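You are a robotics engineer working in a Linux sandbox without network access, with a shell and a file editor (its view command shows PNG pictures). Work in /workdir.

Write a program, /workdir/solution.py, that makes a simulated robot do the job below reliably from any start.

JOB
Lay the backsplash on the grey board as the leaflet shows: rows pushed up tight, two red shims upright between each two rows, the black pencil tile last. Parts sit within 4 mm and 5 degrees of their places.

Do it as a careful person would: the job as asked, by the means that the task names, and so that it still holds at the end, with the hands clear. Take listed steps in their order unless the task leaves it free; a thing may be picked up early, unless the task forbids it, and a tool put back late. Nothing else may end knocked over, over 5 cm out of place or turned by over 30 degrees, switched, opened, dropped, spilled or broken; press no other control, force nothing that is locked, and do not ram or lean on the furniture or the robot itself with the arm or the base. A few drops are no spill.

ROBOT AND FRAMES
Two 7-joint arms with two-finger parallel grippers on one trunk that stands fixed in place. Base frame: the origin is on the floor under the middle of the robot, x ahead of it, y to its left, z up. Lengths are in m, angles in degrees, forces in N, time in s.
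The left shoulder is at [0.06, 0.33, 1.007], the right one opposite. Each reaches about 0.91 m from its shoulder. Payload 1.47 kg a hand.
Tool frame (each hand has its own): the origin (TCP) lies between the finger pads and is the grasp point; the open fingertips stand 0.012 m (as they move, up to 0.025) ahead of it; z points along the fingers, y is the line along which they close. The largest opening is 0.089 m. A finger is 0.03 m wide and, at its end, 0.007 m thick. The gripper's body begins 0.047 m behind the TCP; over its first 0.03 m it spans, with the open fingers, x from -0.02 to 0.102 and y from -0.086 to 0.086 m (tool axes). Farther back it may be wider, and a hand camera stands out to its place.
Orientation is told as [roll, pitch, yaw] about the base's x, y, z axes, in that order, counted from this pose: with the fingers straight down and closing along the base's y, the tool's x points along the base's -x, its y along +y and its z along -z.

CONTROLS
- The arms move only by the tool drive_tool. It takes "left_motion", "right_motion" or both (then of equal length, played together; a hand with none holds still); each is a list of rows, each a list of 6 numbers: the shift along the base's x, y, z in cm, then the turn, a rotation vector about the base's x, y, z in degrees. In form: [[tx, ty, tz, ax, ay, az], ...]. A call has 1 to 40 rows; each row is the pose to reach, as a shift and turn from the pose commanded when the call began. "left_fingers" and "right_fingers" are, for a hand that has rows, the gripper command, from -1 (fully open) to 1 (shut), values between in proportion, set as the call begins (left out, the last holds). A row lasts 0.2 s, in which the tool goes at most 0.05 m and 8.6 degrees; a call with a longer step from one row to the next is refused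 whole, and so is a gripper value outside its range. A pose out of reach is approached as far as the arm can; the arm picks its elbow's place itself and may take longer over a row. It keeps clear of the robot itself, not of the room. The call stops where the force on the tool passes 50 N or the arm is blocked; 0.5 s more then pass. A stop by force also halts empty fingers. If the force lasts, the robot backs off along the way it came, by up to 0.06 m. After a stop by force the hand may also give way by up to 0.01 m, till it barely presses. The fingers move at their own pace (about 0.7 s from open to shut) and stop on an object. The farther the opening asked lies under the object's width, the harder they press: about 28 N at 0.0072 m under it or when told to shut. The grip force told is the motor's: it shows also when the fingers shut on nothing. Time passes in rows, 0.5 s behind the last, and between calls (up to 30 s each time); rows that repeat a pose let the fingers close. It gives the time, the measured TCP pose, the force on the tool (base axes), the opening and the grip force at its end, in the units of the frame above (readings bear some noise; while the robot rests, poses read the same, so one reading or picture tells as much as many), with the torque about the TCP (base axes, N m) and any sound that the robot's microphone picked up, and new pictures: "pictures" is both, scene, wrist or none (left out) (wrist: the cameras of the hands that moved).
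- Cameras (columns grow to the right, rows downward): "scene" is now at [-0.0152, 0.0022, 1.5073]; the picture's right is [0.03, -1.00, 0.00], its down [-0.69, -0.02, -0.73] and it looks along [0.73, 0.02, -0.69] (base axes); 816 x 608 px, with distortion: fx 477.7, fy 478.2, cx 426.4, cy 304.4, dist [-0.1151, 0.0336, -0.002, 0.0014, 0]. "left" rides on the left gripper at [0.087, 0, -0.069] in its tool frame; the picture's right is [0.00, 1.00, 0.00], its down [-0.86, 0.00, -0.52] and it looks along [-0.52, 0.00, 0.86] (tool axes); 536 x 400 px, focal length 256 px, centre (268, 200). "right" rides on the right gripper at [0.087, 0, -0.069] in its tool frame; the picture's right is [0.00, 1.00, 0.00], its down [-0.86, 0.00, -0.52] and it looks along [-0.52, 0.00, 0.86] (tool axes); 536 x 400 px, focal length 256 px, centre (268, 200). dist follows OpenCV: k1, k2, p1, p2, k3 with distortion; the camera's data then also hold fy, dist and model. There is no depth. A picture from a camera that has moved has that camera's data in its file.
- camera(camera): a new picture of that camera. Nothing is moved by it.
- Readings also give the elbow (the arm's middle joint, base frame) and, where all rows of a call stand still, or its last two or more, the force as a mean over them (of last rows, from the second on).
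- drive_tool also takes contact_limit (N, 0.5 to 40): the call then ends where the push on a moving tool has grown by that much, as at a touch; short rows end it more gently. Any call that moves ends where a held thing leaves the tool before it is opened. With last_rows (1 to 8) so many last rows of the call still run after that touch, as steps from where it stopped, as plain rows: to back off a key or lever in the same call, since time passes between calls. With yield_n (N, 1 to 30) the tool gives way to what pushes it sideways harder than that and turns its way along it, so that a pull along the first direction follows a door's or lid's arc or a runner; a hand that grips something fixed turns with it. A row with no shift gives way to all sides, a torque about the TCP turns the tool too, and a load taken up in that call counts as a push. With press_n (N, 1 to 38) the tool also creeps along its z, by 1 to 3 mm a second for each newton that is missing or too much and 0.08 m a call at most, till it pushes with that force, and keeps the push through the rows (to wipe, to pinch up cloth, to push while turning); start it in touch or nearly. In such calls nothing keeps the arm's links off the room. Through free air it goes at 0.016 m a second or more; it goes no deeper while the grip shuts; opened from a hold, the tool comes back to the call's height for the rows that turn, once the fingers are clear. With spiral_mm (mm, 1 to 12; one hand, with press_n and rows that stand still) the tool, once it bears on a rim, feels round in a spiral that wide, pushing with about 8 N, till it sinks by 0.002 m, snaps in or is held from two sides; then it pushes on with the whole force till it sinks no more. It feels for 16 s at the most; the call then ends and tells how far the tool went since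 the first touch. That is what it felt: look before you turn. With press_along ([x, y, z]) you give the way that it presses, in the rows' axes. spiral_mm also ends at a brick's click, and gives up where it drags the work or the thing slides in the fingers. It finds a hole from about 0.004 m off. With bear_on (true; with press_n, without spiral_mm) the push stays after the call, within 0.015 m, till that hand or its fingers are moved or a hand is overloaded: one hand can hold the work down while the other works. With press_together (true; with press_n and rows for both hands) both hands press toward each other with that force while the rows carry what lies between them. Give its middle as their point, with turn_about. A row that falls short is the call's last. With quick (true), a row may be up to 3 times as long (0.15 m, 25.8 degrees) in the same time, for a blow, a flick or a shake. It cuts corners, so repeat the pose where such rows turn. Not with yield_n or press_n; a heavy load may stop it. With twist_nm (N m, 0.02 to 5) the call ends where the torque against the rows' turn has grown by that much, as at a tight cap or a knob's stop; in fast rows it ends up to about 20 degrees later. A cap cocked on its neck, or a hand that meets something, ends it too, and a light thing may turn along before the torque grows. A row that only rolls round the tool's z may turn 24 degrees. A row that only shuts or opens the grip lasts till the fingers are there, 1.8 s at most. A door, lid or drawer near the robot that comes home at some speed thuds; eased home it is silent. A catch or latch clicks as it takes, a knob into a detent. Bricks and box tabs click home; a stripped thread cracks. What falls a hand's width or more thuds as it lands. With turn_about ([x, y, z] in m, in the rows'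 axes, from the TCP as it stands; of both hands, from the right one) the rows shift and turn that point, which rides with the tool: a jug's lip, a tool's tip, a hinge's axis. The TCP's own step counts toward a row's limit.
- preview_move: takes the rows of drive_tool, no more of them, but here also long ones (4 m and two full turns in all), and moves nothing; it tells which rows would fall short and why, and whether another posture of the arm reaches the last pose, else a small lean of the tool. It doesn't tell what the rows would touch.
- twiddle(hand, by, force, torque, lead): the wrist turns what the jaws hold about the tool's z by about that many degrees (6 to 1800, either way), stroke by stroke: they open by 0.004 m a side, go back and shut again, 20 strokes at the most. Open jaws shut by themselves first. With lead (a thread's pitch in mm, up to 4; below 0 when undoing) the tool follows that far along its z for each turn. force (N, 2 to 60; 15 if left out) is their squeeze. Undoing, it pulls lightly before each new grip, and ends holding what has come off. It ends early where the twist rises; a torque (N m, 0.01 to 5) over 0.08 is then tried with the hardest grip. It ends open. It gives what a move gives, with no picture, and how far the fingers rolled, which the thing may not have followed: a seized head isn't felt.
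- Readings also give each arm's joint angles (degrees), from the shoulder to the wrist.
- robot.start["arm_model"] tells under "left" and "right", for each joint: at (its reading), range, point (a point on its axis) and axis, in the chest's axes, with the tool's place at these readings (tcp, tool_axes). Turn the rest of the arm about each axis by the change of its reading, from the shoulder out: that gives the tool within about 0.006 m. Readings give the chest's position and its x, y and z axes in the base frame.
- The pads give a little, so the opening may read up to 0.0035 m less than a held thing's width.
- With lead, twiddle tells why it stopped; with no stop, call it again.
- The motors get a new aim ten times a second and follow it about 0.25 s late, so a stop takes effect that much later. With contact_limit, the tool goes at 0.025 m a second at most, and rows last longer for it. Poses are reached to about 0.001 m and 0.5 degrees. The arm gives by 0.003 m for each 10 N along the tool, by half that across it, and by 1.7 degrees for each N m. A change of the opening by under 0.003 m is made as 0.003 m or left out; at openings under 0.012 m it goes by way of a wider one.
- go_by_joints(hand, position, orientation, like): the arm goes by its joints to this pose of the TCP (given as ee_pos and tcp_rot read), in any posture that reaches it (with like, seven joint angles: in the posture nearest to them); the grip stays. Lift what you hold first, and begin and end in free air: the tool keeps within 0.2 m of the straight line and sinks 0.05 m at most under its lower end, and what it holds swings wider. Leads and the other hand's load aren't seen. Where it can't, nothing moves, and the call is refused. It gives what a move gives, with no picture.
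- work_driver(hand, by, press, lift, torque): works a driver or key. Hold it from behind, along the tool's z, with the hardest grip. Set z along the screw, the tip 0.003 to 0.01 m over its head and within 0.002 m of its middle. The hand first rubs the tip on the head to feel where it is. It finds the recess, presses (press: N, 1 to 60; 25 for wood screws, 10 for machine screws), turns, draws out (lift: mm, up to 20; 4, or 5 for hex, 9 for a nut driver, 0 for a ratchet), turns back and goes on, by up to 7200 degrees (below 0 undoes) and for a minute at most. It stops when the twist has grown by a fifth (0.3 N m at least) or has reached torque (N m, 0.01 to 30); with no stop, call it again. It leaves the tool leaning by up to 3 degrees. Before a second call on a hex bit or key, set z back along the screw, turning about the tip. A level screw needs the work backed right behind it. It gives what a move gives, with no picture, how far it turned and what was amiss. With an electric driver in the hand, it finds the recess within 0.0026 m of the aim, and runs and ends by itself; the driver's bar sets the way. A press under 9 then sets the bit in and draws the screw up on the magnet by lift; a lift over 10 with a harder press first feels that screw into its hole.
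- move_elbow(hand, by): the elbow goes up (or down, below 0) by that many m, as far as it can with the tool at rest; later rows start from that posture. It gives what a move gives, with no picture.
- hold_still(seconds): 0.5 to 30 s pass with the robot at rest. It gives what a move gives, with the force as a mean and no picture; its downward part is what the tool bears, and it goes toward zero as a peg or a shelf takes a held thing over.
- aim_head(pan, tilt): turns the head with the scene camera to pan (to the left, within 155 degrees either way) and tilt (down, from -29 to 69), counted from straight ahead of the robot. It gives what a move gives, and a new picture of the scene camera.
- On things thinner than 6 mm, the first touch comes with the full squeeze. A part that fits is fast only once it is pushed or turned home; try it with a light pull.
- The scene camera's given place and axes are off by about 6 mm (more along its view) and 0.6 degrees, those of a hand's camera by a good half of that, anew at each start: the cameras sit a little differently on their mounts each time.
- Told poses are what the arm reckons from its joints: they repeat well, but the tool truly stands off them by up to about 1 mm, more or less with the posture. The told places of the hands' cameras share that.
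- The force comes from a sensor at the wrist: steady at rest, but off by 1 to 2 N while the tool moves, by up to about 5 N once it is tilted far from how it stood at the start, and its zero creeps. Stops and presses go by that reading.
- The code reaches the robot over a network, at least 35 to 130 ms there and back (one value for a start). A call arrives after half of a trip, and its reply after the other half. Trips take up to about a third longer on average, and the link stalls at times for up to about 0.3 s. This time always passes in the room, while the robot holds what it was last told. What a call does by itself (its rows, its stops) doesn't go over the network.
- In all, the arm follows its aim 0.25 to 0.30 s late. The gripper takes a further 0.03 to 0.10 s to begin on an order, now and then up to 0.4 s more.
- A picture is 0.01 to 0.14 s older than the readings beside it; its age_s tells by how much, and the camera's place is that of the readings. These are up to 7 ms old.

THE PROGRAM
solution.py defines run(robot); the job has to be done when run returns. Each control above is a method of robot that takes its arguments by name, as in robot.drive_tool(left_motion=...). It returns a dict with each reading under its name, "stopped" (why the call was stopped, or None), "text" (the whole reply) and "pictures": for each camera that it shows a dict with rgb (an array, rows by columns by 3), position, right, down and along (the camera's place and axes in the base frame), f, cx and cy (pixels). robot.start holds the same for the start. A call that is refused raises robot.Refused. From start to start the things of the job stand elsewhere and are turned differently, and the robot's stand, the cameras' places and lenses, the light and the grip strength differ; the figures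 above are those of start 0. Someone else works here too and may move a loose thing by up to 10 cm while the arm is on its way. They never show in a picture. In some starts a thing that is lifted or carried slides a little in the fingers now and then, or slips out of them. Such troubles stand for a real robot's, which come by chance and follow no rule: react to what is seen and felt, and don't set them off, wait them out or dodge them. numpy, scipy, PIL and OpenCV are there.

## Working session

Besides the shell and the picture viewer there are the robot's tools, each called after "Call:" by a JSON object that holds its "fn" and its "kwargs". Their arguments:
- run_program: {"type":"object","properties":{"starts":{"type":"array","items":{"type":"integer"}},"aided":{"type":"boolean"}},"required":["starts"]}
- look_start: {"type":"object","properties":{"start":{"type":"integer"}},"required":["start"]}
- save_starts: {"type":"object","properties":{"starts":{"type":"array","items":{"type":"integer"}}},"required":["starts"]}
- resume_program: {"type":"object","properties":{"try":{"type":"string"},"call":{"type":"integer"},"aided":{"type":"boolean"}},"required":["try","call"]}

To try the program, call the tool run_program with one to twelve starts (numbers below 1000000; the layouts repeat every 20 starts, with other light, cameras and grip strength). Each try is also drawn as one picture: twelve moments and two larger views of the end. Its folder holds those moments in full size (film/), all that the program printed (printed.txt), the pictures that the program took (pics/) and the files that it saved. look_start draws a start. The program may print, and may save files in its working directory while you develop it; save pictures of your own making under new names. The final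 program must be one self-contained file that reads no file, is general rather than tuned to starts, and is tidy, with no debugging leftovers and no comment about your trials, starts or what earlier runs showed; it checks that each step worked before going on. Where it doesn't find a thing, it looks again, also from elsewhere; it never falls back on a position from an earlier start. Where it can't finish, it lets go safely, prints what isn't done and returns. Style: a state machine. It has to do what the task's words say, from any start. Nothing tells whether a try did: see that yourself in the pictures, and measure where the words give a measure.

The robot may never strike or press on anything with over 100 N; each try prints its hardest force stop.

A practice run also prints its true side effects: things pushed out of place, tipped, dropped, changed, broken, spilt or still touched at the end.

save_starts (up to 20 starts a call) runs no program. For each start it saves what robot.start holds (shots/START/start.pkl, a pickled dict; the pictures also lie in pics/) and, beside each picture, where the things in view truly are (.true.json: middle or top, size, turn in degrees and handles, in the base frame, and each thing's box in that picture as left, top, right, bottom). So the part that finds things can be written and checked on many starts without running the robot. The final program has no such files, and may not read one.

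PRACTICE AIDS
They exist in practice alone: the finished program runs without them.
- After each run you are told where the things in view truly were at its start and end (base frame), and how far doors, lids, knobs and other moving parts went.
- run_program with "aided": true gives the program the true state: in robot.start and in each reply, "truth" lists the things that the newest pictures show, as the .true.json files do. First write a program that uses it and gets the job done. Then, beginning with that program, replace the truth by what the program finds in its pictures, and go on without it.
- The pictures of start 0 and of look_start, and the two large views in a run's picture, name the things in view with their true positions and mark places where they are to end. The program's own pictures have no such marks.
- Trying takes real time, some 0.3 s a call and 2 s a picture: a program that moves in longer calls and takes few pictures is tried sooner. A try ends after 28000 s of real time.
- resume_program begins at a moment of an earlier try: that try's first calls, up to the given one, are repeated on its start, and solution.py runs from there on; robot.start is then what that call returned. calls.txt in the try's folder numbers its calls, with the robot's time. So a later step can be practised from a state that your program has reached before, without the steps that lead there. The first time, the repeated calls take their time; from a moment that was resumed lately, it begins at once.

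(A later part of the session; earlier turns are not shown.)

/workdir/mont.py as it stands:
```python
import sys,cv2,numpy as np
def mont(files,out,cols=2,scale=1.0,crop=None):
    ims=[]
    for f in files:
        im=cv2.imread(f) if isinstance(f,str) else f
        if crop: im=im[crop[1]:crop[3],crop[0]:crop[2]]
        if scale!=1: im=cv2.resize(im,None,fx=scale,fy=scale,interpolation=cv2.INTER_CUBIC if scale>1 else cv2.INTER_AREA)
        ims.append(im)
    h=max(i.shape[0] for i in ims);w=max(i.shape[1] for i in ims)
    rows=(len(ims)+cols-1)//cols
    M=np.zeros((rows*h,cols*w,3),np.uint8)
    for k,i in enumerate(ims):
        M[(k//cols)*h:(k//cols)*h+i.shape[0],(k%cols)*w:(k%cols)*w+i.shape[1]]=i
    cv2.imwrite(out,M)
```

View /workdir/v/a.png

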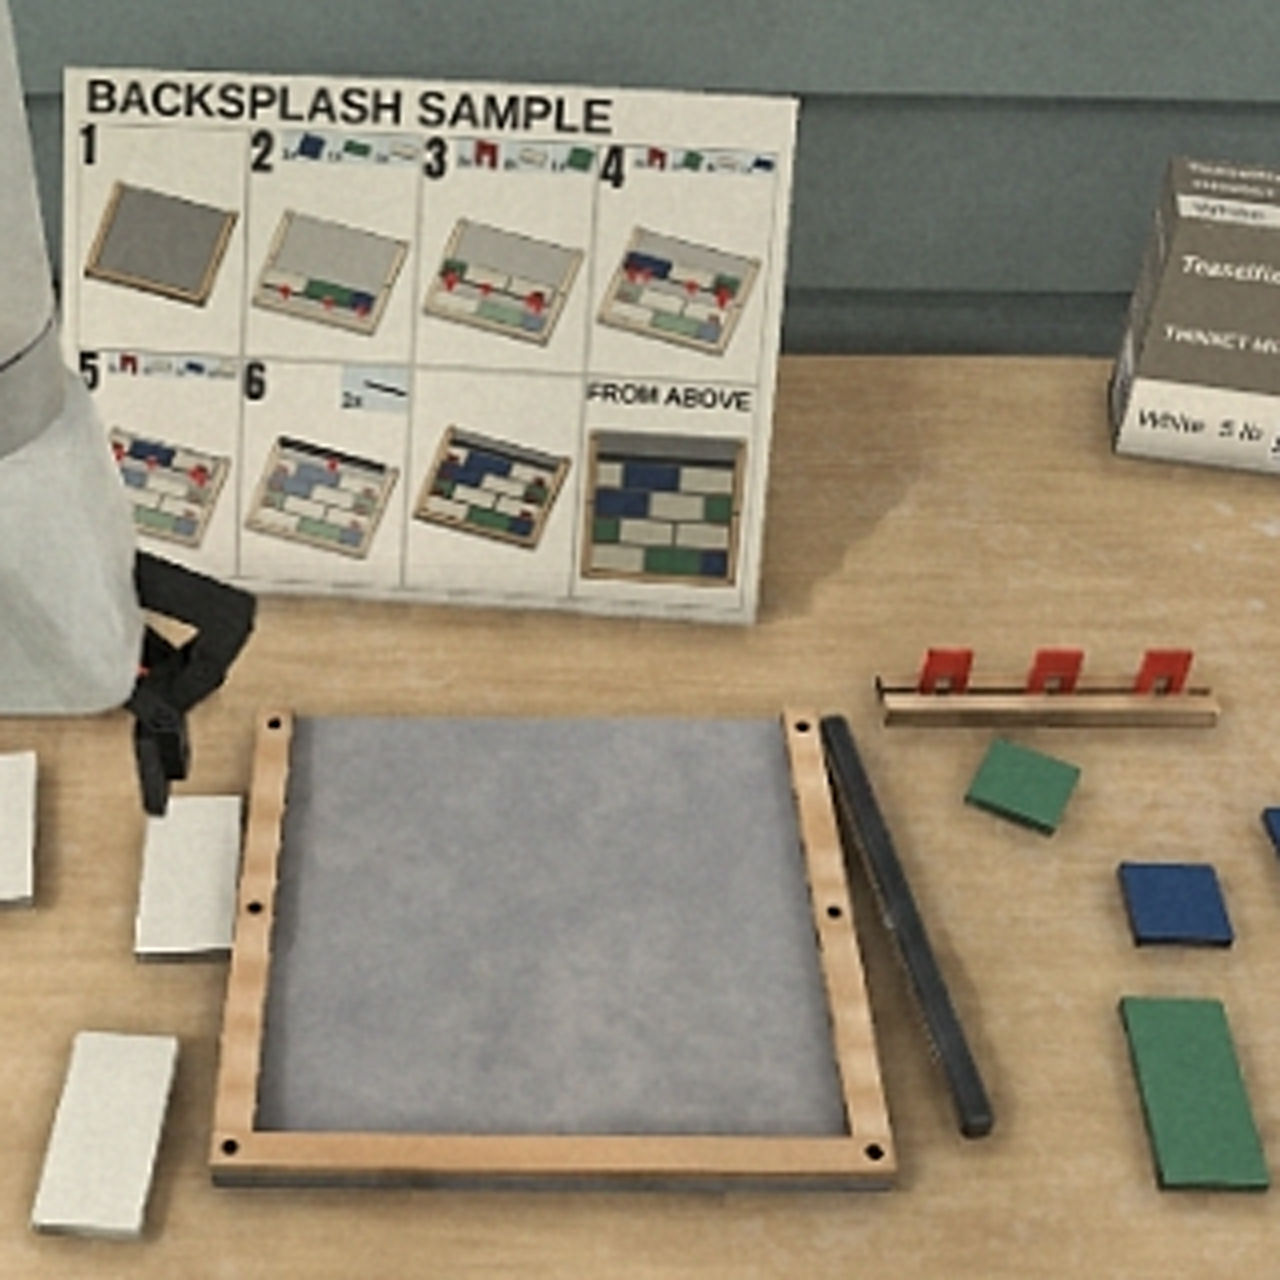

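View /workdir/v/m0.png

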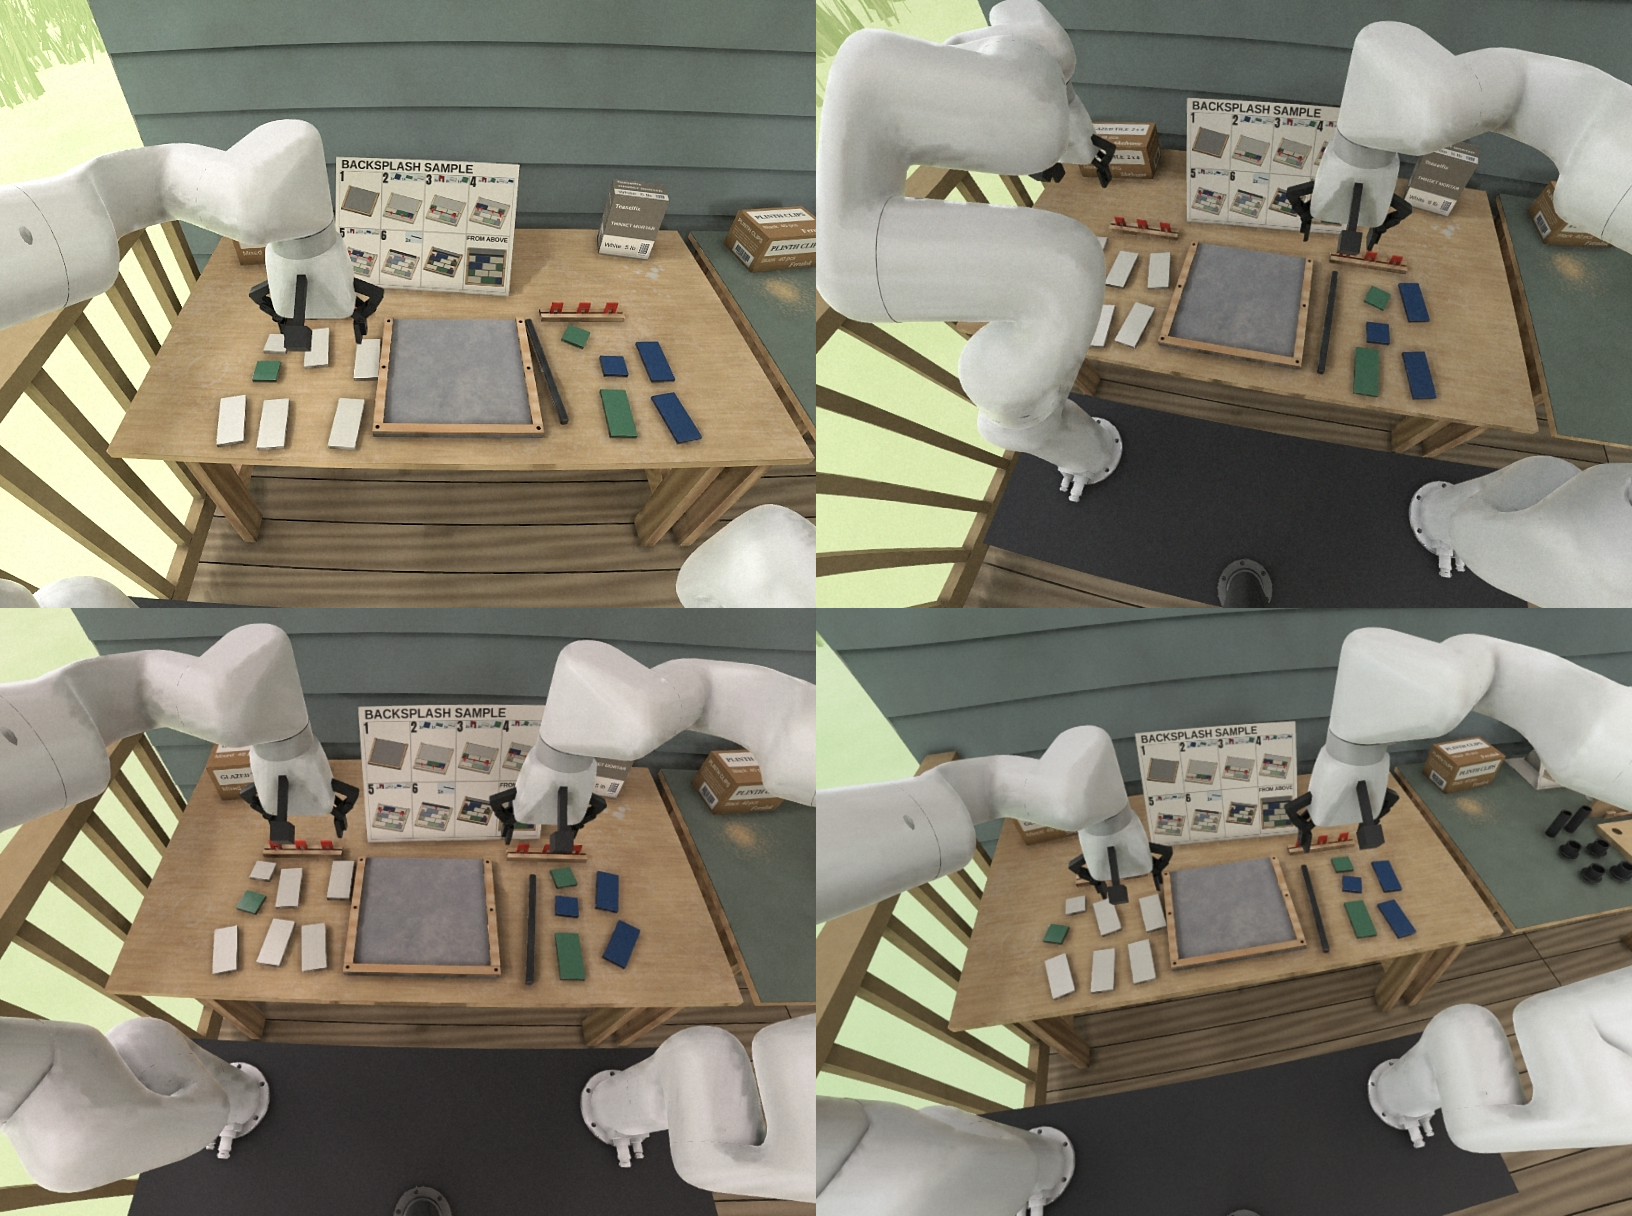

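View /workdir/v/m1.png

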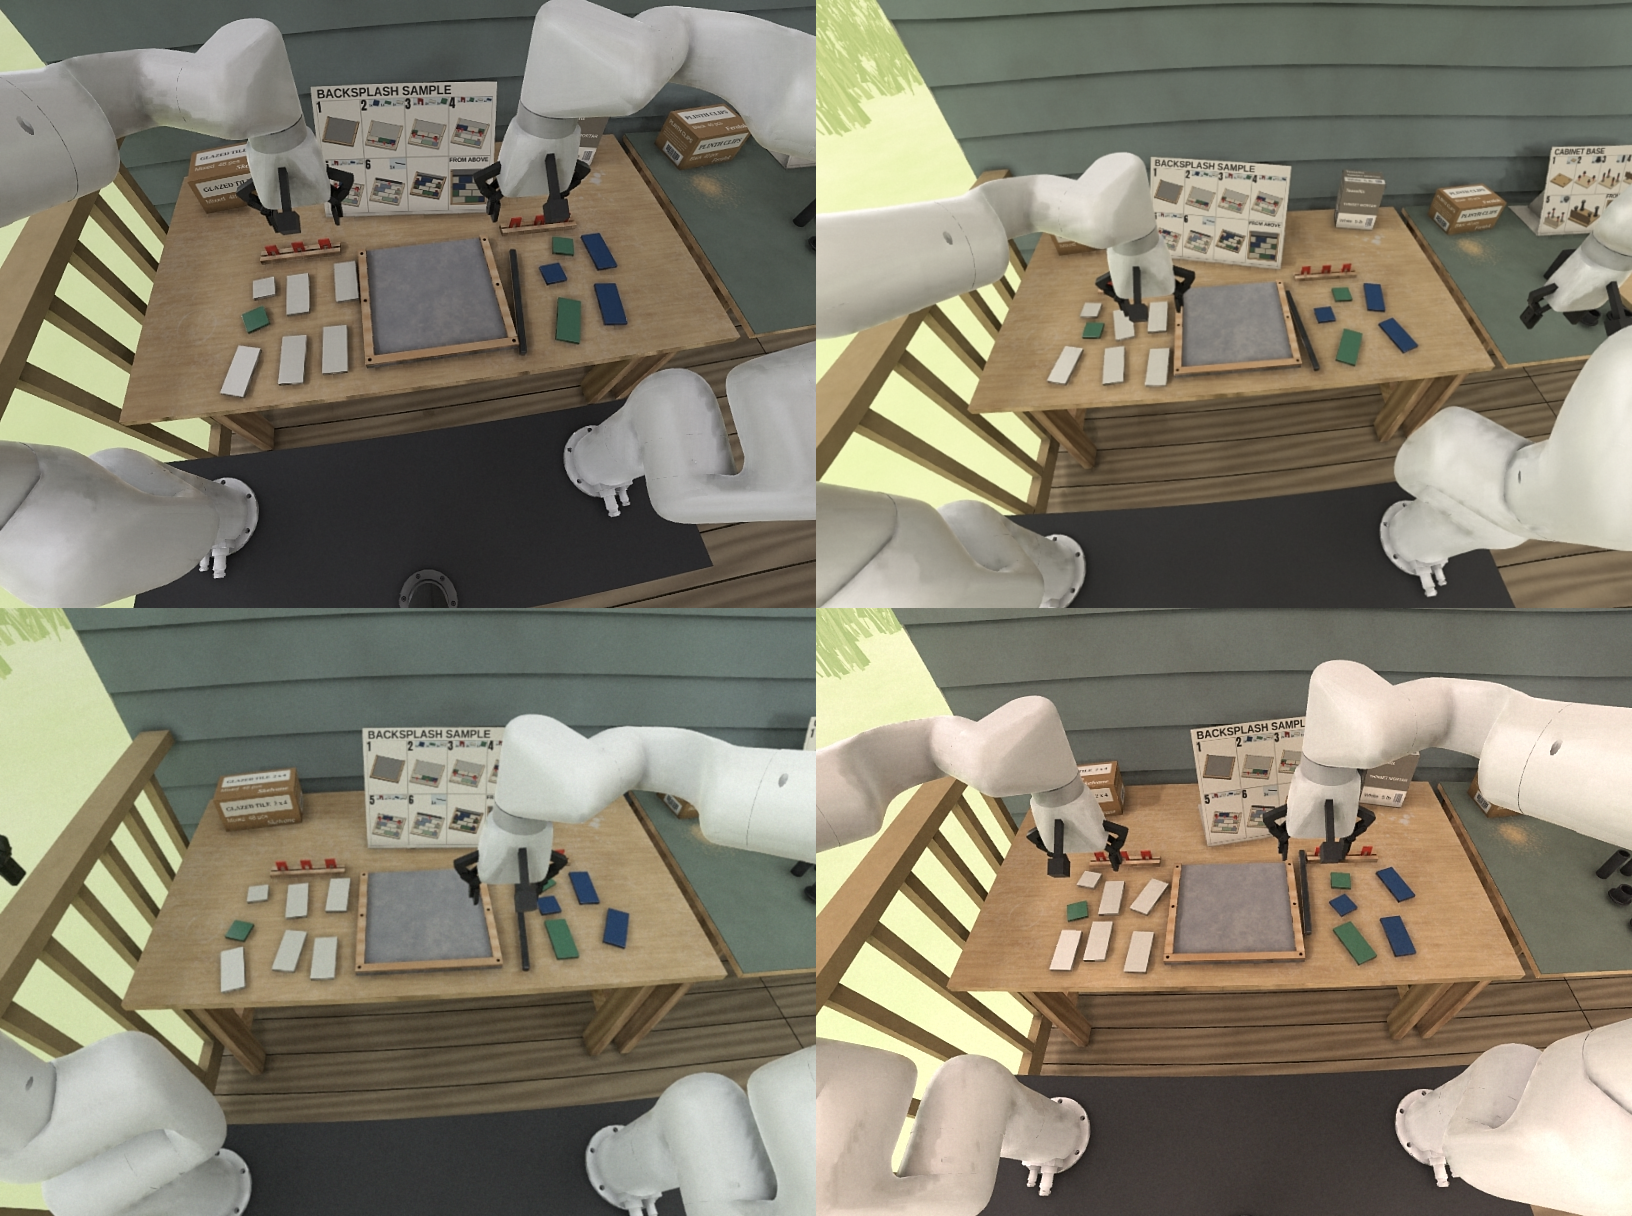

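```bash
cd /workdir; python3 -c "
import json,pickle,numpy as np
for i in range(20):
    s=pickle.load(open(f'shots/{i}/start.pkl','rb'))
    p=s['pictures']['scene']
    print(i,'L',s['left_ee_pos'],s['left_tcp_rot'],'R',s['right_ee_pos'],s['right_tcp_rot'],'chest',s['chest position'],s['chest axes'][0],'head',s['head pan, tilt'],p['position'],p['f'],s['arm_model']['left']['point'][0],s['arm_model']['left']['axis'][0], s['arm_model']['right']['axis'][0])
    print('   ',s['left_joint angles'],s['right_joint angles'], s['pictures']['left']['f'], s['pictures']['left'].keys() if i==1 else '')
"
python3 -c "
import json,pickle,numpy as np
for i in range(20):
    d=json.load(open(f'shots/{i}/pics/000_scene.true.json'))
    print(i,len(d['things']),sorted(set((t['name'],tuple(t['size'])) for t in d['things'] if 'tile' not in t['name'] or 'pencil' in t['name'])), d['things'][0]['foot_top_z'], [k for k in d])
"
```

```text
0 L [0.4375, 0.1524, 1.0349] [0.0, 0.0, -0.1] R [0.3361, -0.6191, 1.073] [0.0, 0.1, 0.0] chest [0.0, 0.0002, 1.007] [1.0, -0.0004, 0.0] head [1.5, 43.4] [-0.0152  0.0022  1.5073] 477.7 [0.06, 0.33, 0.0] [0.0, 0.0, -1.0] [0.0, 0.0, 1.0]
    [40.0, -12.4, -13.4, 118.5, -3.0, 73.5, -152.3] [-55.0, -15.4, 7.5, 115.3, 2.0, 80.0, 131.9] 256.1 
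1 L [0.4813, 0.4184, 1.0311] [0.0, 0.0, 0.0] R [0.3883, -0.0529, 1.0614] [0.0, 0.0, -0.1] chest [-0.0, 0.0001, 1.0071] [1.0, -0.0004, 0.0] head [10.6, 56.9] [-0.0299  0.0134  1.4883] 389.1 [0.06, 0.33, 0.0] [0.0, 0.0, -1.0] [0.0, 0.0, 1.0]
    [-88.3, -26.5, 64.0, 115.4, 24.2, 78.1, 147.8] [36.1, -9.7, 3.8, 111.8, 0.7, 77.8, -140.3] 256.1 dict_keys(['position', 'right', 'down', 'along', 'f', 'cx', 'cy', 'age_s', 'rgb'])
2 L [0.4235, 0.186, 1.0286] [0.0, 0.0, -0.1] R [0.4299, -0.1726, 1.0129] [0.0, -0.1, -0.1] chest [-0.0, -0.0, 1.0068] [1.0, -0.0004, 0.0] head [0.8, 57.0] [-2.8800e-02  1.1000e-03  1.4883e+00] 413.9 [0.06, 0.33, 0.0] [0.0, 0.0, -1.0] [0.0, 0.0, 1.0]
    [38.9, -17.6, -15.1, 124.1, -4.7, 73.0, -154.2] [82.4, -24.7, -50.7, 123.8, -19.8, 73.4, -139.7] 256.1 
3 L [0.4525, 0.0972, 0.9832] [0.0, 0.0, 0.0] R [0.3935, -0.2431, 1.0865] [-0.1, 0.0, -0.1] chest [-0.0001, 0.0001, 1.007] [1.0, -0.0004, 0.0] head [-10.8, 52.7] [-0.0254 -0.0146  1.4939] 384.9 [0.06, 0.33, 0.0] [0.0, 0.0, -1.0] [0.0, 0.0, 1.0]
    [26.6, -3.1, 4.0, 117.7, 0.2, 65.3, -149.5] [76.2, -39.7, -42.0, 120.5, -25.4, 91.1, -139.1] 256.1 
4 L [0.4483, 0.1156, 1.0181] [0.0, 0.1, 0.1] R [0.4042, -0.2253, 1.0322] [-0.1, 0.0, -0.1] chest [-0.0002, 0.0, 1.0072] [1.0, -0.0004, 0.0] head [-8.2, 57.0] [-0.0295 -0.0105  1.4883] 401.9 [0.06, 0.33, 0.0] [0.0, 0.0, -1.0] [0.0, 0.0, 1.0]
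    [31.7, -6.6, -2.7, 115.7, -0.3, 70.9, -150.8] [77.7, -37.4, -46.5, 127.3, -26.5, 81.4, -137.9] 256.1 
5 L [0.4476, 0.1185, 1.0037] [0.0, 0.1, 0.0] R [0.337, -0.6192, 1.011] [0.0, 0.0, 0.0] chest [-0.0, 0.0, 1.0071] [1.0, -0.0004, 0.0] head [-5.3, 48.1] [-0.0197 -0.0076  1.5003] 370.3 [0.06, 0.33, 0.0] [0.0, 0.0, -1.0] [0.0, 0.0, 1.0]
    [40.7, -6.7, -11.5, 118.1, -1.4, 68.5, -150.2] [-42.8, -14.7, -3.1, 124.9, -0.8, 69.8, 134.5] 256.1 
6 L [0.4531, 0.6647, 1.0728] [0.0, 0.0, -0.1] R [0.4345, -0.1596, 0.9983] [0.0, 0.0, -0.1] chest [0.0, -0.0, 1.0069] [1.0, -0.0004, 0.0] head [-3.7, 50.3] [-0.0218 -0.0052  1.4972] 425.8 [0.06, 0.33, 0.0] [0.0, 0.0, -1.0] [0.0, 0.0, 1.0]
    [-29.7, 7.6, -11.7, 90.5, 1.6, 82.0, 138.3] [83.2, -20.9, -51.9, 124.1, -17.4, 70.1, -140.7] 256.1 
7 L [0.4657, 0.2617, 1.0009] [0.0, -0.1, 0.0] R [0.4448, -0.1283, 1.0388] [0.0, -0.1, 0.0] chest [-0.0001, -0.0002, 1.007] [1.0, -0.0004, 0.0] head [-1.0, 52.3] [-2.3700e-02 -1.4000e-03  1.4944e+00] 392.1 [0.06, 0.33, 0.0] [0.0, 0.0, -1.0] [0.0, 0.0, 1.0]
    [85.1, -32.9, -62.6, 122.8, -29.9, 75.7, -145.2] [47.0, -9.1, -17.8, 114.5, -2.9, 74.2, -149.8] 256.1 
8 L [0.418, 0.2782, 1.0177] [-0.1, -0.1, 0.0] R [0.3847, -0.0762, 1.0647] [0.0, 0.0, -0.1] chest [0.0001, -0.0001, 1.0071] [1.0, -0.0004, 0.0] head [8.8, 57.8] [-0.0306  0.0111  1.4872] 409.7 [0.06, 0.33, 0.0] [0.0, 0.0, -1.0] [0.0, 0.0, 1.0]
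    [56.5, -30.7, -39.4, 130.0, -19.5, 75.4, -153.7] [40.5, -13.1, -2.2, 114.7, -0.5, 78.4, -141.5] 256.1 
9 L [0.4491, 0.2147, 1.0016] [0.0, 0.0, 0.0] R [0.4338, -0.1619, 1.0556] [0.0, -0.1, -0.1] chest [0.0, 0.0002, 1.007] [1.0, -0.0004, 0.0] head [3.3, 57.6] [-0.0296  0.0042  1.4875] 471.4 [0.06, 0.33, 0.0] [0.0, 0.0, -1.0] [0.0, 0.0, 1.0]
    [78.7, -24.7, -53.8, 124.5, -20.8, 71.9, -145.7] [85.3, -23.5, -50.6, 115.9, -18.3, 80.0, -139.5] 256.1 
10 L [0.5541, 0.323, 1.0227] [0.1, 0.0, 0.0] R [0.4319, -0.166, 1.0083] [0.0, 0.0, 0.0] chest [-0.0001, -0.0001, 1.0071] [1.0, -0.0004, 0.0] head [8.4, 48.4] [-0.0206  0.012   1.4999] 461.0 [0.06, 0.33, 0.0] [0.0, 0.0, -1.0] [0.0, 0.0, 1.0]
    [109.9, -50.6, -77.5, 100.3, -49.1, 92.9, -144.1] [82.8, -23.0, -51.2, 123.6, -18.7, 72.2, -140.2] 256.1 
11 L [0.3771, 0.2688, 1.09] [0.0, -0.1, -0.1] R [0.3772, -0.1044, 1.0718] [0.0, 0.0, -0.1] chest [0.0, -0.0, 1.007] [1.0, -0.0004, 0.0] head [13.2, 54.3] [-0.0277  0.0174  1.4918] 469.3 [0.06, 0.33, 0.0] [0.0, 0.0, -1.0] [0.0, 0.0, 1.0]
    [63.2, -40.0, -35.0, 123.5, -21.8, 90.9, -145.4] [48.8, -17.8, -11.3, 117.5, -3.4, 80.0, -141.3] 256.1 
12 L [0.408, 0.2188, 1.03] [0.0, 0.0, -0.1] R [0.3818, -0.5687, 1.0704] [-0.1, 0.0, 0.0] chest [-0.0002, 0.0001, 1.0072] [1.0, -0.0004, 0.0] head [3.5, 55.7] [-0.0274  0.0046  1.49  ] 379.5 [0.06, 0.33, 0.0] [0.0, 0.0, -1.0] [0.0, 0.0, 1.0]
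    [82.4, -38.6, -49.3, 126.7, -28.5, 81.9, -135.6] [-47.3, -15.5, 9.3, 115.8, 2.5, 79.5, 141.2] 256.1 
13 L [0.4074, 0.2204, 1.0785] [0.1, 0.0, -0.1] R [0.4467, -0.1241, 1.0373] [0.0, 0.0, -0.2] chest [0.0001, 0.0, 1.007] [1.0, -0.0004, 0.0] head [3.6, 52.9] [-0.0243  0.0048  1.4937] 479.2 [0.06, 0.33, 0.0] [0.0, 0.0, -1.0] [0.0, 0.0, 1.0]
    [36.7, -23.2, -15.3, 120.4, -6.1, 82.1, -156.6] [46.6, -8.4, -17.3, 114.0, -2.6, 73.9, -149.7] 256.1 
14 L [0.4483, 0.1118, 1.0057] [0.0, 0.1, 0.0] R [0.5419, -0.3468, 1.019] [0.0, -0.1, 0.1] chest [-0.0, -0.0001, 1.0071] [1.0, 0.0, 0.0] head [-8.2, 54.9] [-0.0272 -0.0108  1.491 ] 420.8 [0.06, 0.33, 0.0] [0.0, 0.0, -1.0] [0.0, 0.0, 1.0]
    [27.1, -5.8, 2.1, 117.0, 0.3, 69.0, -150.9] [-101.3, -28.7, 84.2, 106.1, 29.2, 78.5, 155.7] 256.1 
15 L [0.4216, 0.1911, 1.0565] [0.0, 0.0, -0.1] R [0.4185, -0.1953, 1.0253] [0.0, -0.1, 0.1] chest [-0.0001, 0.0001, 1.007] [1.0, -0.0004, 0.0] head [-1.7, 54.9] [-0.0264 -0.0022  1.491 ] 470.4 [0.06, 0.33, 0.0] [0.0, 0.0, -1.0] [0.0, 0.0, 1.0]
    [38.7, -18.6, -15.0, 120.4, -4.8, 77.7, -154.6] [80.5, -30.6, -48.6, 124.9, -23.1, 77.4, -138.7] 256.1 
16 L [0.4695, 0.2953, 1.0122] [0.0, -0.1, 0.0] R [0.3884, -0.0523, 1.057] [0.0, 0.0, -0.1] chest [-0.0001, 0.0, 1.007] [1.0, -0.0004, 0.0] head [5.6, 56.8] [-0.0289  0.0072  1.4885] 397.1 [0.06, 0.33, 0.0] [0.0, 0.0, -1.0] [0.0, 0.0, 1.0]
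    [70.7, -25.6, -56.2, 122.0, -22.0, 74.0, -156.4] [36.1, -9.6, 3.8, 112.4, 0.7, 77.2, -140.3] 256.1 
17 L [0.4575, 0.0705, 1.0396] [0.0, 0.0, 0.0] R [0.4457, -0.3128, 1.002] [0.0, 0.0, -0.1] chest [-0.0002, 0.0001, 1.0069] [1.0, -0.0004, 0.0] head [-9.3, 57.2] [-0.03   -0.0118  1.488 ] 455.6 [0.06, 0.33, 0.0] [0.0, 0.0, -1.0] [0.0, 0.0, 1.0]
    [29.1, -1.0, 4.0, 106.1, 0.0, 74.9, -146.9] [70.2, -34.5, -55.2, 127.2, -28.7, 76.0, -152.2] 256.1 
18 L [0.4353, 0.3097, 1.0589] [0.0, 0.0, 0.0] R [0.4484, -0.1145, 1.0067] [0.0, -0.1, 0.1] chest [0.0001, -0.0001, 1.007] [1.0, -0.0004, 0.0] head [2.5, 56.6] [-0.0284  0.0032  1.4888] 418.1 [0.06, 0.33, 0.0] [0.0, 0.0, -1.0] [0.0, 0.0, 1.0]
    [66.9, -34.6, -48.1, 120.6, -25.1, 84.6, -153.2] [32.2, -6.2, -3.0, 117.2, -0.4, 68.9, -150.8] 256.1 
19 L [0.4429, 0.1348, 0.9845] [-0.1, 0.0, 0.1] R [0.4347, -0.2404, 0.997] [0.0, 0.0, -0.1] chest [0.0, -0.0, 1.0068] [1.0, -0.0004, 0.0] head [-0.3, 50.4] [-2.170e-02 -4.000e-04  1.497e+00] 464.5 [0.06, 0.33, 0.0] [0.0, 0.0, -1.0] [0.0, 0.0, 1.0]
    [39.9, -8.4, -12.3, 123.0, -1.9, 65.2, -151.4] [86.8, -39.9, -58.5, 127.5, -33.9, 78.4, -136.8] 256.1 
0 16 [] [0.74, 0.75] ['time_s', 'things']
1 16 [] [0.74, 0.75] ['time_s', 'things']
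2 16 [] [0.74, 0.75] ['time_s', 'things']
3 16 [] [0.74, 0.75] ['time_s', 'things']
4 16 [] [0.74, 0.75] ['time_s', 'things']
5 16 [] [0.74, 0.75] ['time_s', 'things']
6 16 [] [0.74, 0.75] ['time_s', 'things']
7 16 [] [0.74, 0.75] ['time_s', 'things']
8 16 [] [0.74, 0.75] ['time_s', 'things']
9 16 [] [0.74, 0.75] ['time_s', 'things']
10 16 [] [0.74, 0.75] ['time_s', 'things']
11 16 [] [0.74, 0.75] ['time_s', 'things']
12 16 [] [0.74, 0.75] ['time_s', 'things']
13 16 [] [0.74, 0.75] ['time_s', 'things']
14 16 [] [0.74, 0.75] ['time_s', 'things']
15 16 [] [0.74, 0.75] ['time_s', 'things']
16 16 [] [0.74, 0.75] ['time_s', 'things']
17 16 [] [0.74, 0.75] ['time_s', 'things']
18 16 [] [0.74, 0.75] ['time_s', 'things']
19 16 [] [0.74, 0.75] ['time_s', 'things']
```

```bash
cd /workdir; python3 -c "
import json,pickle,numpy as np
for i in range(20):
    d=json.load(open(f'shots/{i}/pics/000_scene.true.json'))
    print(i,' '.join('%s%s(%.0f,%.0f,%.0f)'%(t['name'][0],'h' if 'half' in t['name'] else '',t['centre'][0]*1000,t['centre'][1]*1000,t['yaw']) for t in d['things']))
"
```

```text
0 w(477,164,-4) g(502,-344,-3) bh(616,-365,-2) gh(595,346,-178) w(662,254,9) w(477,384,13) t(765,312,-90) t(765,-268,-90) b(629,-457,1) w(472,301,7) gh(699,-303,-120) t(765,250,-90) t(765,-330,-90) wh(672,342,-2) b(490,-454,10) w(632,142,3)
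1 w(340,329,-8) g(321,-181,0) bh(417,-204,-88) gh(460,490,-2) w(483,413,-2) w(360,538,19) t(615,462,-90) t(615,-118,-90) b(516,-289,11) w(323,410,6) gh(512,-203,159) t(615,400,-90) t(615,-180,-90) wh(546,509,4) b(332,-292,11) w(496,321,14)
2 w(361,232,10) g(350,-290,-2) bh(470,-304,-7) gh(468,391,-16) w(509,312,4) w(349,418,14) t(615,362,-90) t(615,-218,-90) b(514,-406,-14) w(370,313,-8) gh(550,-310,12) t(615,300,-90) t(615,-280,-90) wh(555,384,-8) b(379,-408,-32) w(533,198,0)
3 w(439,129,6) g(455,-395,-2) bh(563,-415,-19) gh(552,335,-19) w(582,210,14) w(434,315,16) t(715,262,-90) t(715,-318,-90) b(574,-517,-4) w(431,216,-2) gh(635,-415,-2) t(715,200,-90) t(715,-380,-90) wh(633,291,4) b(438,-484,7) w(571,97,8)
4 w(351,124,-2) g(347,-367,-21) bh(470,-372,5) gh(446,294,20) w(499,203,2) w(328,315,-16) t(615,262,-90) t(615,-318,-90) b(519,-504,2) w(340,210,-3) gh(545,-422,-17) t(615,200,-90) t(615,-380,-90) wh(526,282,6) b(372,-474,-8) w(517,95,2)
5 w(484,155,-3) g(497,-327,153) bh(609,-290,3) gh(614,336,-5) w(630,255,12) w(508,388,-14) t(765,312,-90) t(765,-268,-90) b(661,-450,-12) w(498,264,5) gh(680,-359,-1) t(765,250,-90) t(765,-330,-90) wh(688,354,-7) b(521,-468,19) w(646,163,0)
6 w(498,183,0) g(517,-338,2) bh(616,-332,-83) gh(582,387,-17) w(667,264,4) w(478,379,-166) t(765,312,-90) t(765,-268,-90) b(668,-436,0) w(521,261,-9) gh(693,-337,-148) t(765,250,-90) t(765,-330,-90) wh(695,366,6) b(539,-476,-25) w(679,166,-2)
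7 w(434,222,-4) g(446,-262,24) bh(554,-255,29) gh(553,393,16) w(593,314,0) w(441,394,-2) t(715,362,-90) t(715,-218,-90) b(618,-402,20) w(465,322,0) gh(632,-263,-7) t(715,300,-90) t(715,-280,-90) wh(654,385,-14) b(461,-367,7) w(594,218,-25)
8 w(356,266,4) g(358,-247,5) bh(460,-240,0) gh(465,449,21) w(481,353,-1) w(348,483,-9) t(615,412,-90) t(615,-168,-90) b(515,-321,17) w(337,363,15) gh(550,-236,1) t(615,350,-90) t(615,-230,-90) wh(547,459,-11) b(353,-341,-30) w(515,258,0)
9 w(359,226,-11) g(359,-273,6) bh(463,-268,15) gh(461,433,-17) w(527,321,0) w(355,400,17) t(615,362,-90) t(615,-218,-90) b(518,-397,8) w(341,316,0) gh(548,-281,2) t(615,300,-90) t(615,-280,-90) wh(545,418,7) b(357,-368,-20) w(505,230,-7)
10 w(437,275,12) g(420,-245,0) bh(549,-244,2) gh(549,456,-12) w(579,363,13) w(423,448,7) t(715,412,-90) t(715,-168,-90) b(591,-312,-1) w(449,353,-3) gh(644,-234,-6) t(715,350,-90) t(715,-230,-90) wh(645,486,-13) b(431,-360,13) w(596,255,-12)
11 w(445,315,3) g(443,-150,-24) bh(561,-214,3) gh(556,507,-8) w(589,399,1) w(456,530,-7) t(715,462,-90) t(715,-118,-90) b(591,-300,0) w(458,419,19) gh(574,-138,30) t(715,400,-90) t(715,-180,-90) wh(646,494,20) b(437,-295,13) w(608,315,20)
12 w(442,287,1) g(434,-220,-6) bh(563,-232,-144) gh(563,429,-30) w(596,353,-2) w(458,476,-2) t(715,-168,-90) b(589,-350,9) w(455,393,8) gh(651,-255,-3) t(715,350,-90) t(715,-230,-90) wh(656,480,0) b(433,-324,-38) w(566,265,-7) t(715,288,-90)
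13 w(433,223,-5) g(420,-291,1) bh(525,-291,0) gh(564,417,-1) w(588,310,-2) w(441,426,8) t(715,362,-90) t(715,-218,-90) b(602,-374,2) w(431,322,-33) gh(644,-297,-4) t(715,300,-90) t(715,-280,-90) wh(654,419,26) b(475,-378,-27) w(570,215,-5)
14 w(410,115,4) g(380,-354,36) bh(495,-410,-5) gh(510,290,-2) w(533,222,-2) w(389,311,0) t(665,262,-90) t(665,-318,-90) b(545,-497,23) w(387,190,-3) gh(588,-349,4) t(665,200,-90) t(665,-380,-90) wh(583,338,-12) b(394,-475,-25) w(543,112,-8)
15 w(404,220,-4) g(372,-261,4) bh(511,-284,-9) gh(512,433,-1) w(563,308,4) w(396,404,-7) t(665,362,-90) t(665,-218,-90) b(535,-395,22) w(381,318,-5) gh(597,-260,6) t(665,300,-90) t(665,-280,-90) wh(583,387,2) b(402,-404,6) w(551,198,-1)
16 w(360,321,2) g(354,-177,14) bh(457,-206,6) gh(462,528,-13) w(496,414,-2) w(349,482,-2) t(615,462,-90) t(615,-118,-90) b(499,-291,-19) w(345,397,8) gh(526,-163,0) t(615,400,-90) t(615,-180,-90) wh(556,510,-2) b(353,-287,-32) w(493,315,10)
17 w(349,111,2) g(353,-365,-14) bh(466,-399,8) gh(461,336,5) w(523,216,7) w(364,323,4) t(615,262,-90) t(615,-318,-90) b(515,-484,19) w(336,204,10) gh(461,-321,-3) t(615,200,-90) t(615,-380,-90) wh(539,336,-33) b(344,-470,35) w(494,145,0)
18 w(328,273,-12) g(356,-233,-20) bh(461,-220,2) gh(462,438,-5) w(499,358,15) w(360,457,4) t(615,412,-90) t(615,-168,-90) b(478,-355,13) w(328,355,4) gh(549,-221,3) t(615,350,-90) t(615,-230,-90) wh(555,480,21) b(342,-357,19) w(497,246,8)
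19 w(471,163,1) g(507,-302,-10) bh(616,-311,6) gh(619,369,2) w(625,252,-4) w(500,375,16) t(765,312,-90) t(765,-268,-90) b(661,-423,12) w(482,273,13) gh(696,-324,21) t(765,250,-90) t(765,-330,-90) wh(685,381,0) b(513,-455,11) w(613,143,-4)
```

Call:
{"fn": "look_start", "kwargs": {"start": 9}}

```text
t: 0.0
left_ee_pos: [0.4491, 0.2147, 1.0016]
left_tcp_rot: [0.0, 0.0, 0.0]
left_ft_force: [0.0, 0.0, 0.0]
left_moment: [0.0, 0.0, 0.0]
left_grip_width: 0.0889
left_gripper_force: 0.0
left_joint angles: [78.7, -24.7, -53.8, 124.5, -20.8, 71.9, -145.7]
left_elbow: [0.083, 0.4308, 1.286]
right_ee_pos: [0.4338, -0.1619, 1.0556]
right_tcp_rot: [0.0, -0.1, -0.1]
right_ft_force: [0.0, 0.0, 0.0]
right_moment: [0.0, 0.0, 0.0]
right_grip_width: 0.0889
right_gripper_force: 0.1
right_joint angles: [85.3, -23.5, -50.6, 115.9, -18.3, 80.0, -139.5]
right_elbow: [0.0929, -0.4202, 1.289]
chest position: [0.0, 0.0002, 1.007]
chest axes: [[1.0, -0.0004, 0.0], [0.0004, 1.0, 0.0], [0.0, 0.0, 1.0]]
head pan, tilt: [3.3, 57.6]
pictures: runs/002_start9/pics/000_scene.png, runs/002_start9/pics/000_right.png, runs/002_start9/pics/000_left.png
```

View /workdir/runs/002_start9/pics/000_scene.png

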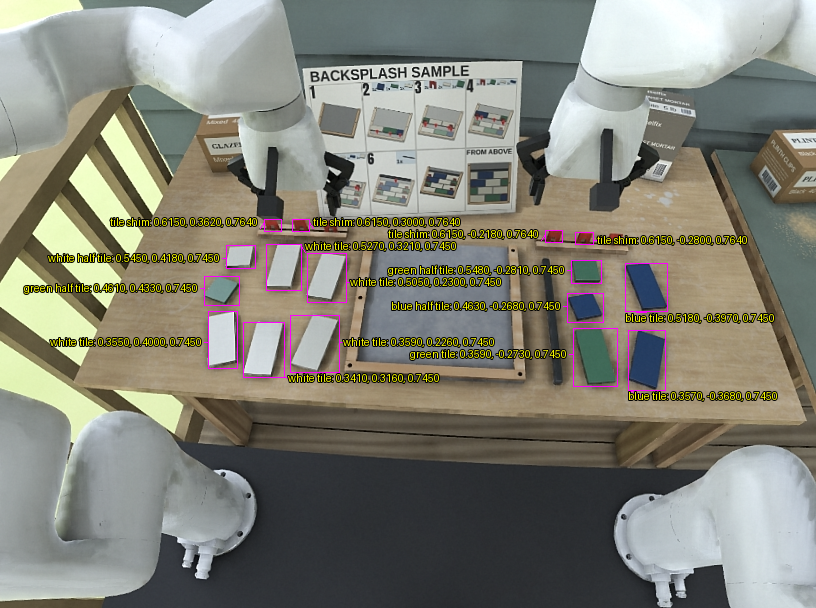

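```bash
cd /workdir; python3 -c "
from mont import *
mont([f'shots/{i}/pics/000_{c}.png' for i in [2,9,13] for c in ['left','right']],'v/a.png',2,1.4)
"; ls runs runs/*
```

```text
runs:
002_start9

runs/002_start9:
pics
```

View /workdir/v/a.png

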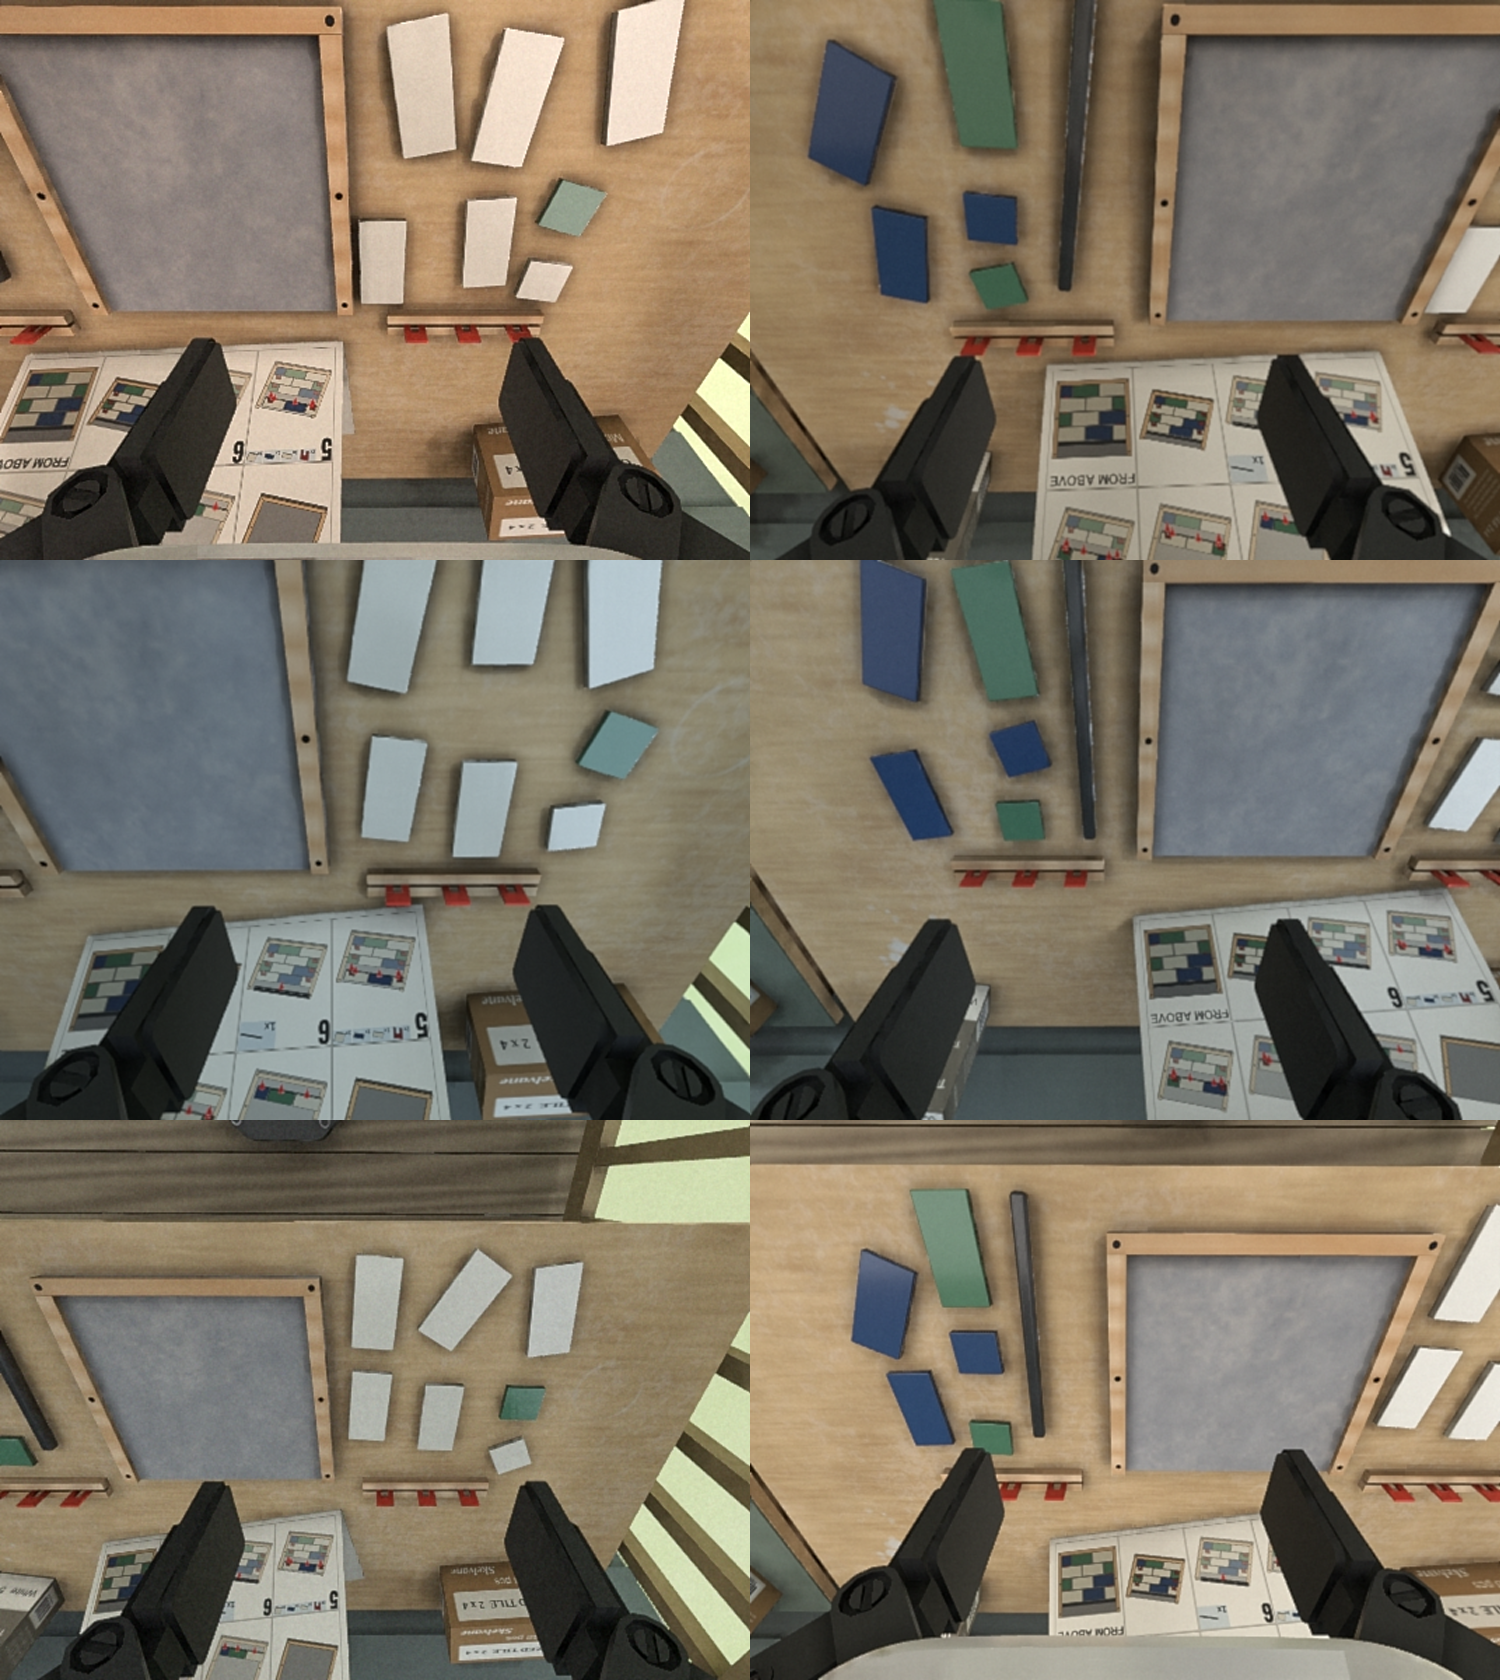

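```bash
cd /workdir; cat > lib.py <<'E'
import numpy as np, cv2, pickle, json
from scipy.spatial.transform import Rotation as Rot
def rays(pic, uv):
    uv=np.asarray(uv,float).reshape(-1,2)
    K=np.array([[pic['f'],0,pic['cx']],[0,pic.get('fy',pic['f']),pic['cy']],[0,0,1.]])
    d=np.asarray(pic.get('dist',np.zeros(5)),float)
    n=cv2.undistortPointsIter(uv.reshape(-1,1,2),K,d,None,None,(3,30,1e-9)).reshape(-1,2)
    return n[:,:1]*np.array(pic['right'])+n[:,1:]*np.array(pic['down'])+np.array(pic['along'])
def back(pic,uv,z):
    r=rays(pic,uv); p=np.array(pic['position'])
    return p+r*((z-p[2])/r[:,2])[:,None]
def proj(pic,P):
    P=np.asarray(P,float); q=P-np.array(pic['position'])
    z=q@np.array(pic['along']); x=q@np.array(pic['right'])/z; y=q@np.array(pic['down'])/z
    if 'dist' in pic:
        k1,k2,p1,p2,k3=pic['dist']; r2=x*x+y*y; s=1+k1*r2+k2*r2*r2+k3*r2**3
        x,y=x*s+2*p1*x*y+p2*(r2+2*x*x), y*s+p1*(r2+2*y*y)+2*p2*x*y
    return np.stack([pic['f']*x+pic['cx'],pic.get('fy',pic['f'])*y+pic['cy']],-1)
def loadpic(base):
    d=json.load(open(base+'.json')); d['rgb']=cv2.imread(base+'.png')[:,:,::-1].copy(); return d
E
python3 -c "
from lib import *
s=pickle.load(open('shots/2/start.pkl','rb'));p=s['pictures']['scene']
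print(back(p,[(367,233),(530,232)],0.74))
print(back(p,[(344,364),(500,366),(362,249),(493,250)],0.76))
"
cat > solution.py <<'E'
import numpy as np, cv2, pickle
from scipy.spatial.transform import Rotation as Rot
class B:
    def __init__(s,robot): s.r=robot; s.s=robot.start
    def pose(s,h): return np.array(s.s[h+'_ee_pos']), Rot.from_euler('xyz',s.s[h+'_tcp_rot'],degrees=True)
    def move(s,h,p,rpy,**kw):
        p0,R0=s.pose(h); d=(np.array(p)-p0)*100; rv=(Rot.from_euler('xyz',rpy,degrees=True)*R0.inv()).as_rotvec(degrees=True)
        n=int(max(1,np.ceil(np.linalg.norm(d)/3.5),np.ceil(np.linalg.norm(rv)/7)))
        rows=[list(np.r_[d,rv]*(i+1)/n) for i in range(n)]+[list(np.r_[d,rv])]
        s.s=s.r.drive_tool(**{h+'_motion':rows},**kw)
        print(h,p,rpy,'->',s.s[h+'_ee_pos'],s.s[h+'_tcp_rot'],s.s['stopped'],s.s[h+'_joint angles'])
        return s.s
def run(robot):
    b=B(robot)
    b.move('left',[0.35,0.5,1.05],[0,0,0])
    b.move('right',[0.35,-0.45,1.05],[0,0,0],pictures='scene')
    print(b.s['text']); print(b.s.keys())
    b.move('right',[0.5,-0.05,1.0],[0,-20,0],pictures='both')
    b.move('right',[0.64,-0.07,0.95],[0,-50,0],pictures='both')
    b.move('right',[0.66,-0.08,0.90],[0,-45,0],pictures='wrist')
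    b.move('right',[0.66,-0.0,0.90],[0,-45,0],pictures='wrist')
    b.move('right',[0.66,0.08,0.90],[0,-45,0],pictures='wrist')
    b.move('right',[0.68,0.08,1.0],[0,-50,0],pictures='wrist')
    b.move('right',[0.68,0.0,1.0],[0,-50,0],pictures='wrist')
    b.move('right',[0.68,-0.08,1.0],[0,-50,0],pictures='wrist')
    b.move('right',[0.55,-0.1,0.95],[0,0,0],pictures='wrist')
    b.move('right',[0.6,-0.28,0.82],[0,0,0],pictures='wrist')
    b.move('right',[0.64,-0.28,0.84],[0,-30,0],pictures='wrist')
    b.move('right',[0.42,-0.16,0.82],[0,0,0],pictures='wrist')
    b.move('right',[0.42,-0.16,0.82],[0,0,-60],pictures='wrist')
    b.move('right',[0.35,-0.45,1.05],[0,0,0],pictures='scene')
E
```

```text
[[ 0.66369464  0.15561089  0.74      ]
 [ 0.67307329 -0.24407514  0.74      ]]
[[ 0.30532312  0.1649854   0.76      ]
 [ 0.3053771  -0.13603924  0.76      ]
 [ 0.59530217  0.15833512  0.76      ]
 [ 0.59618239 -0.1439892   0.76      ]]
```

```bash
cd /workdir; sed -i 's/\[0.66,/[0.645,/; s/\[0.68,/[0.665,/; s/\[0.64,-0.28,0.84\]/[0.62,-0.28,0.82]/' solution.py
```

```text
(no output)
```

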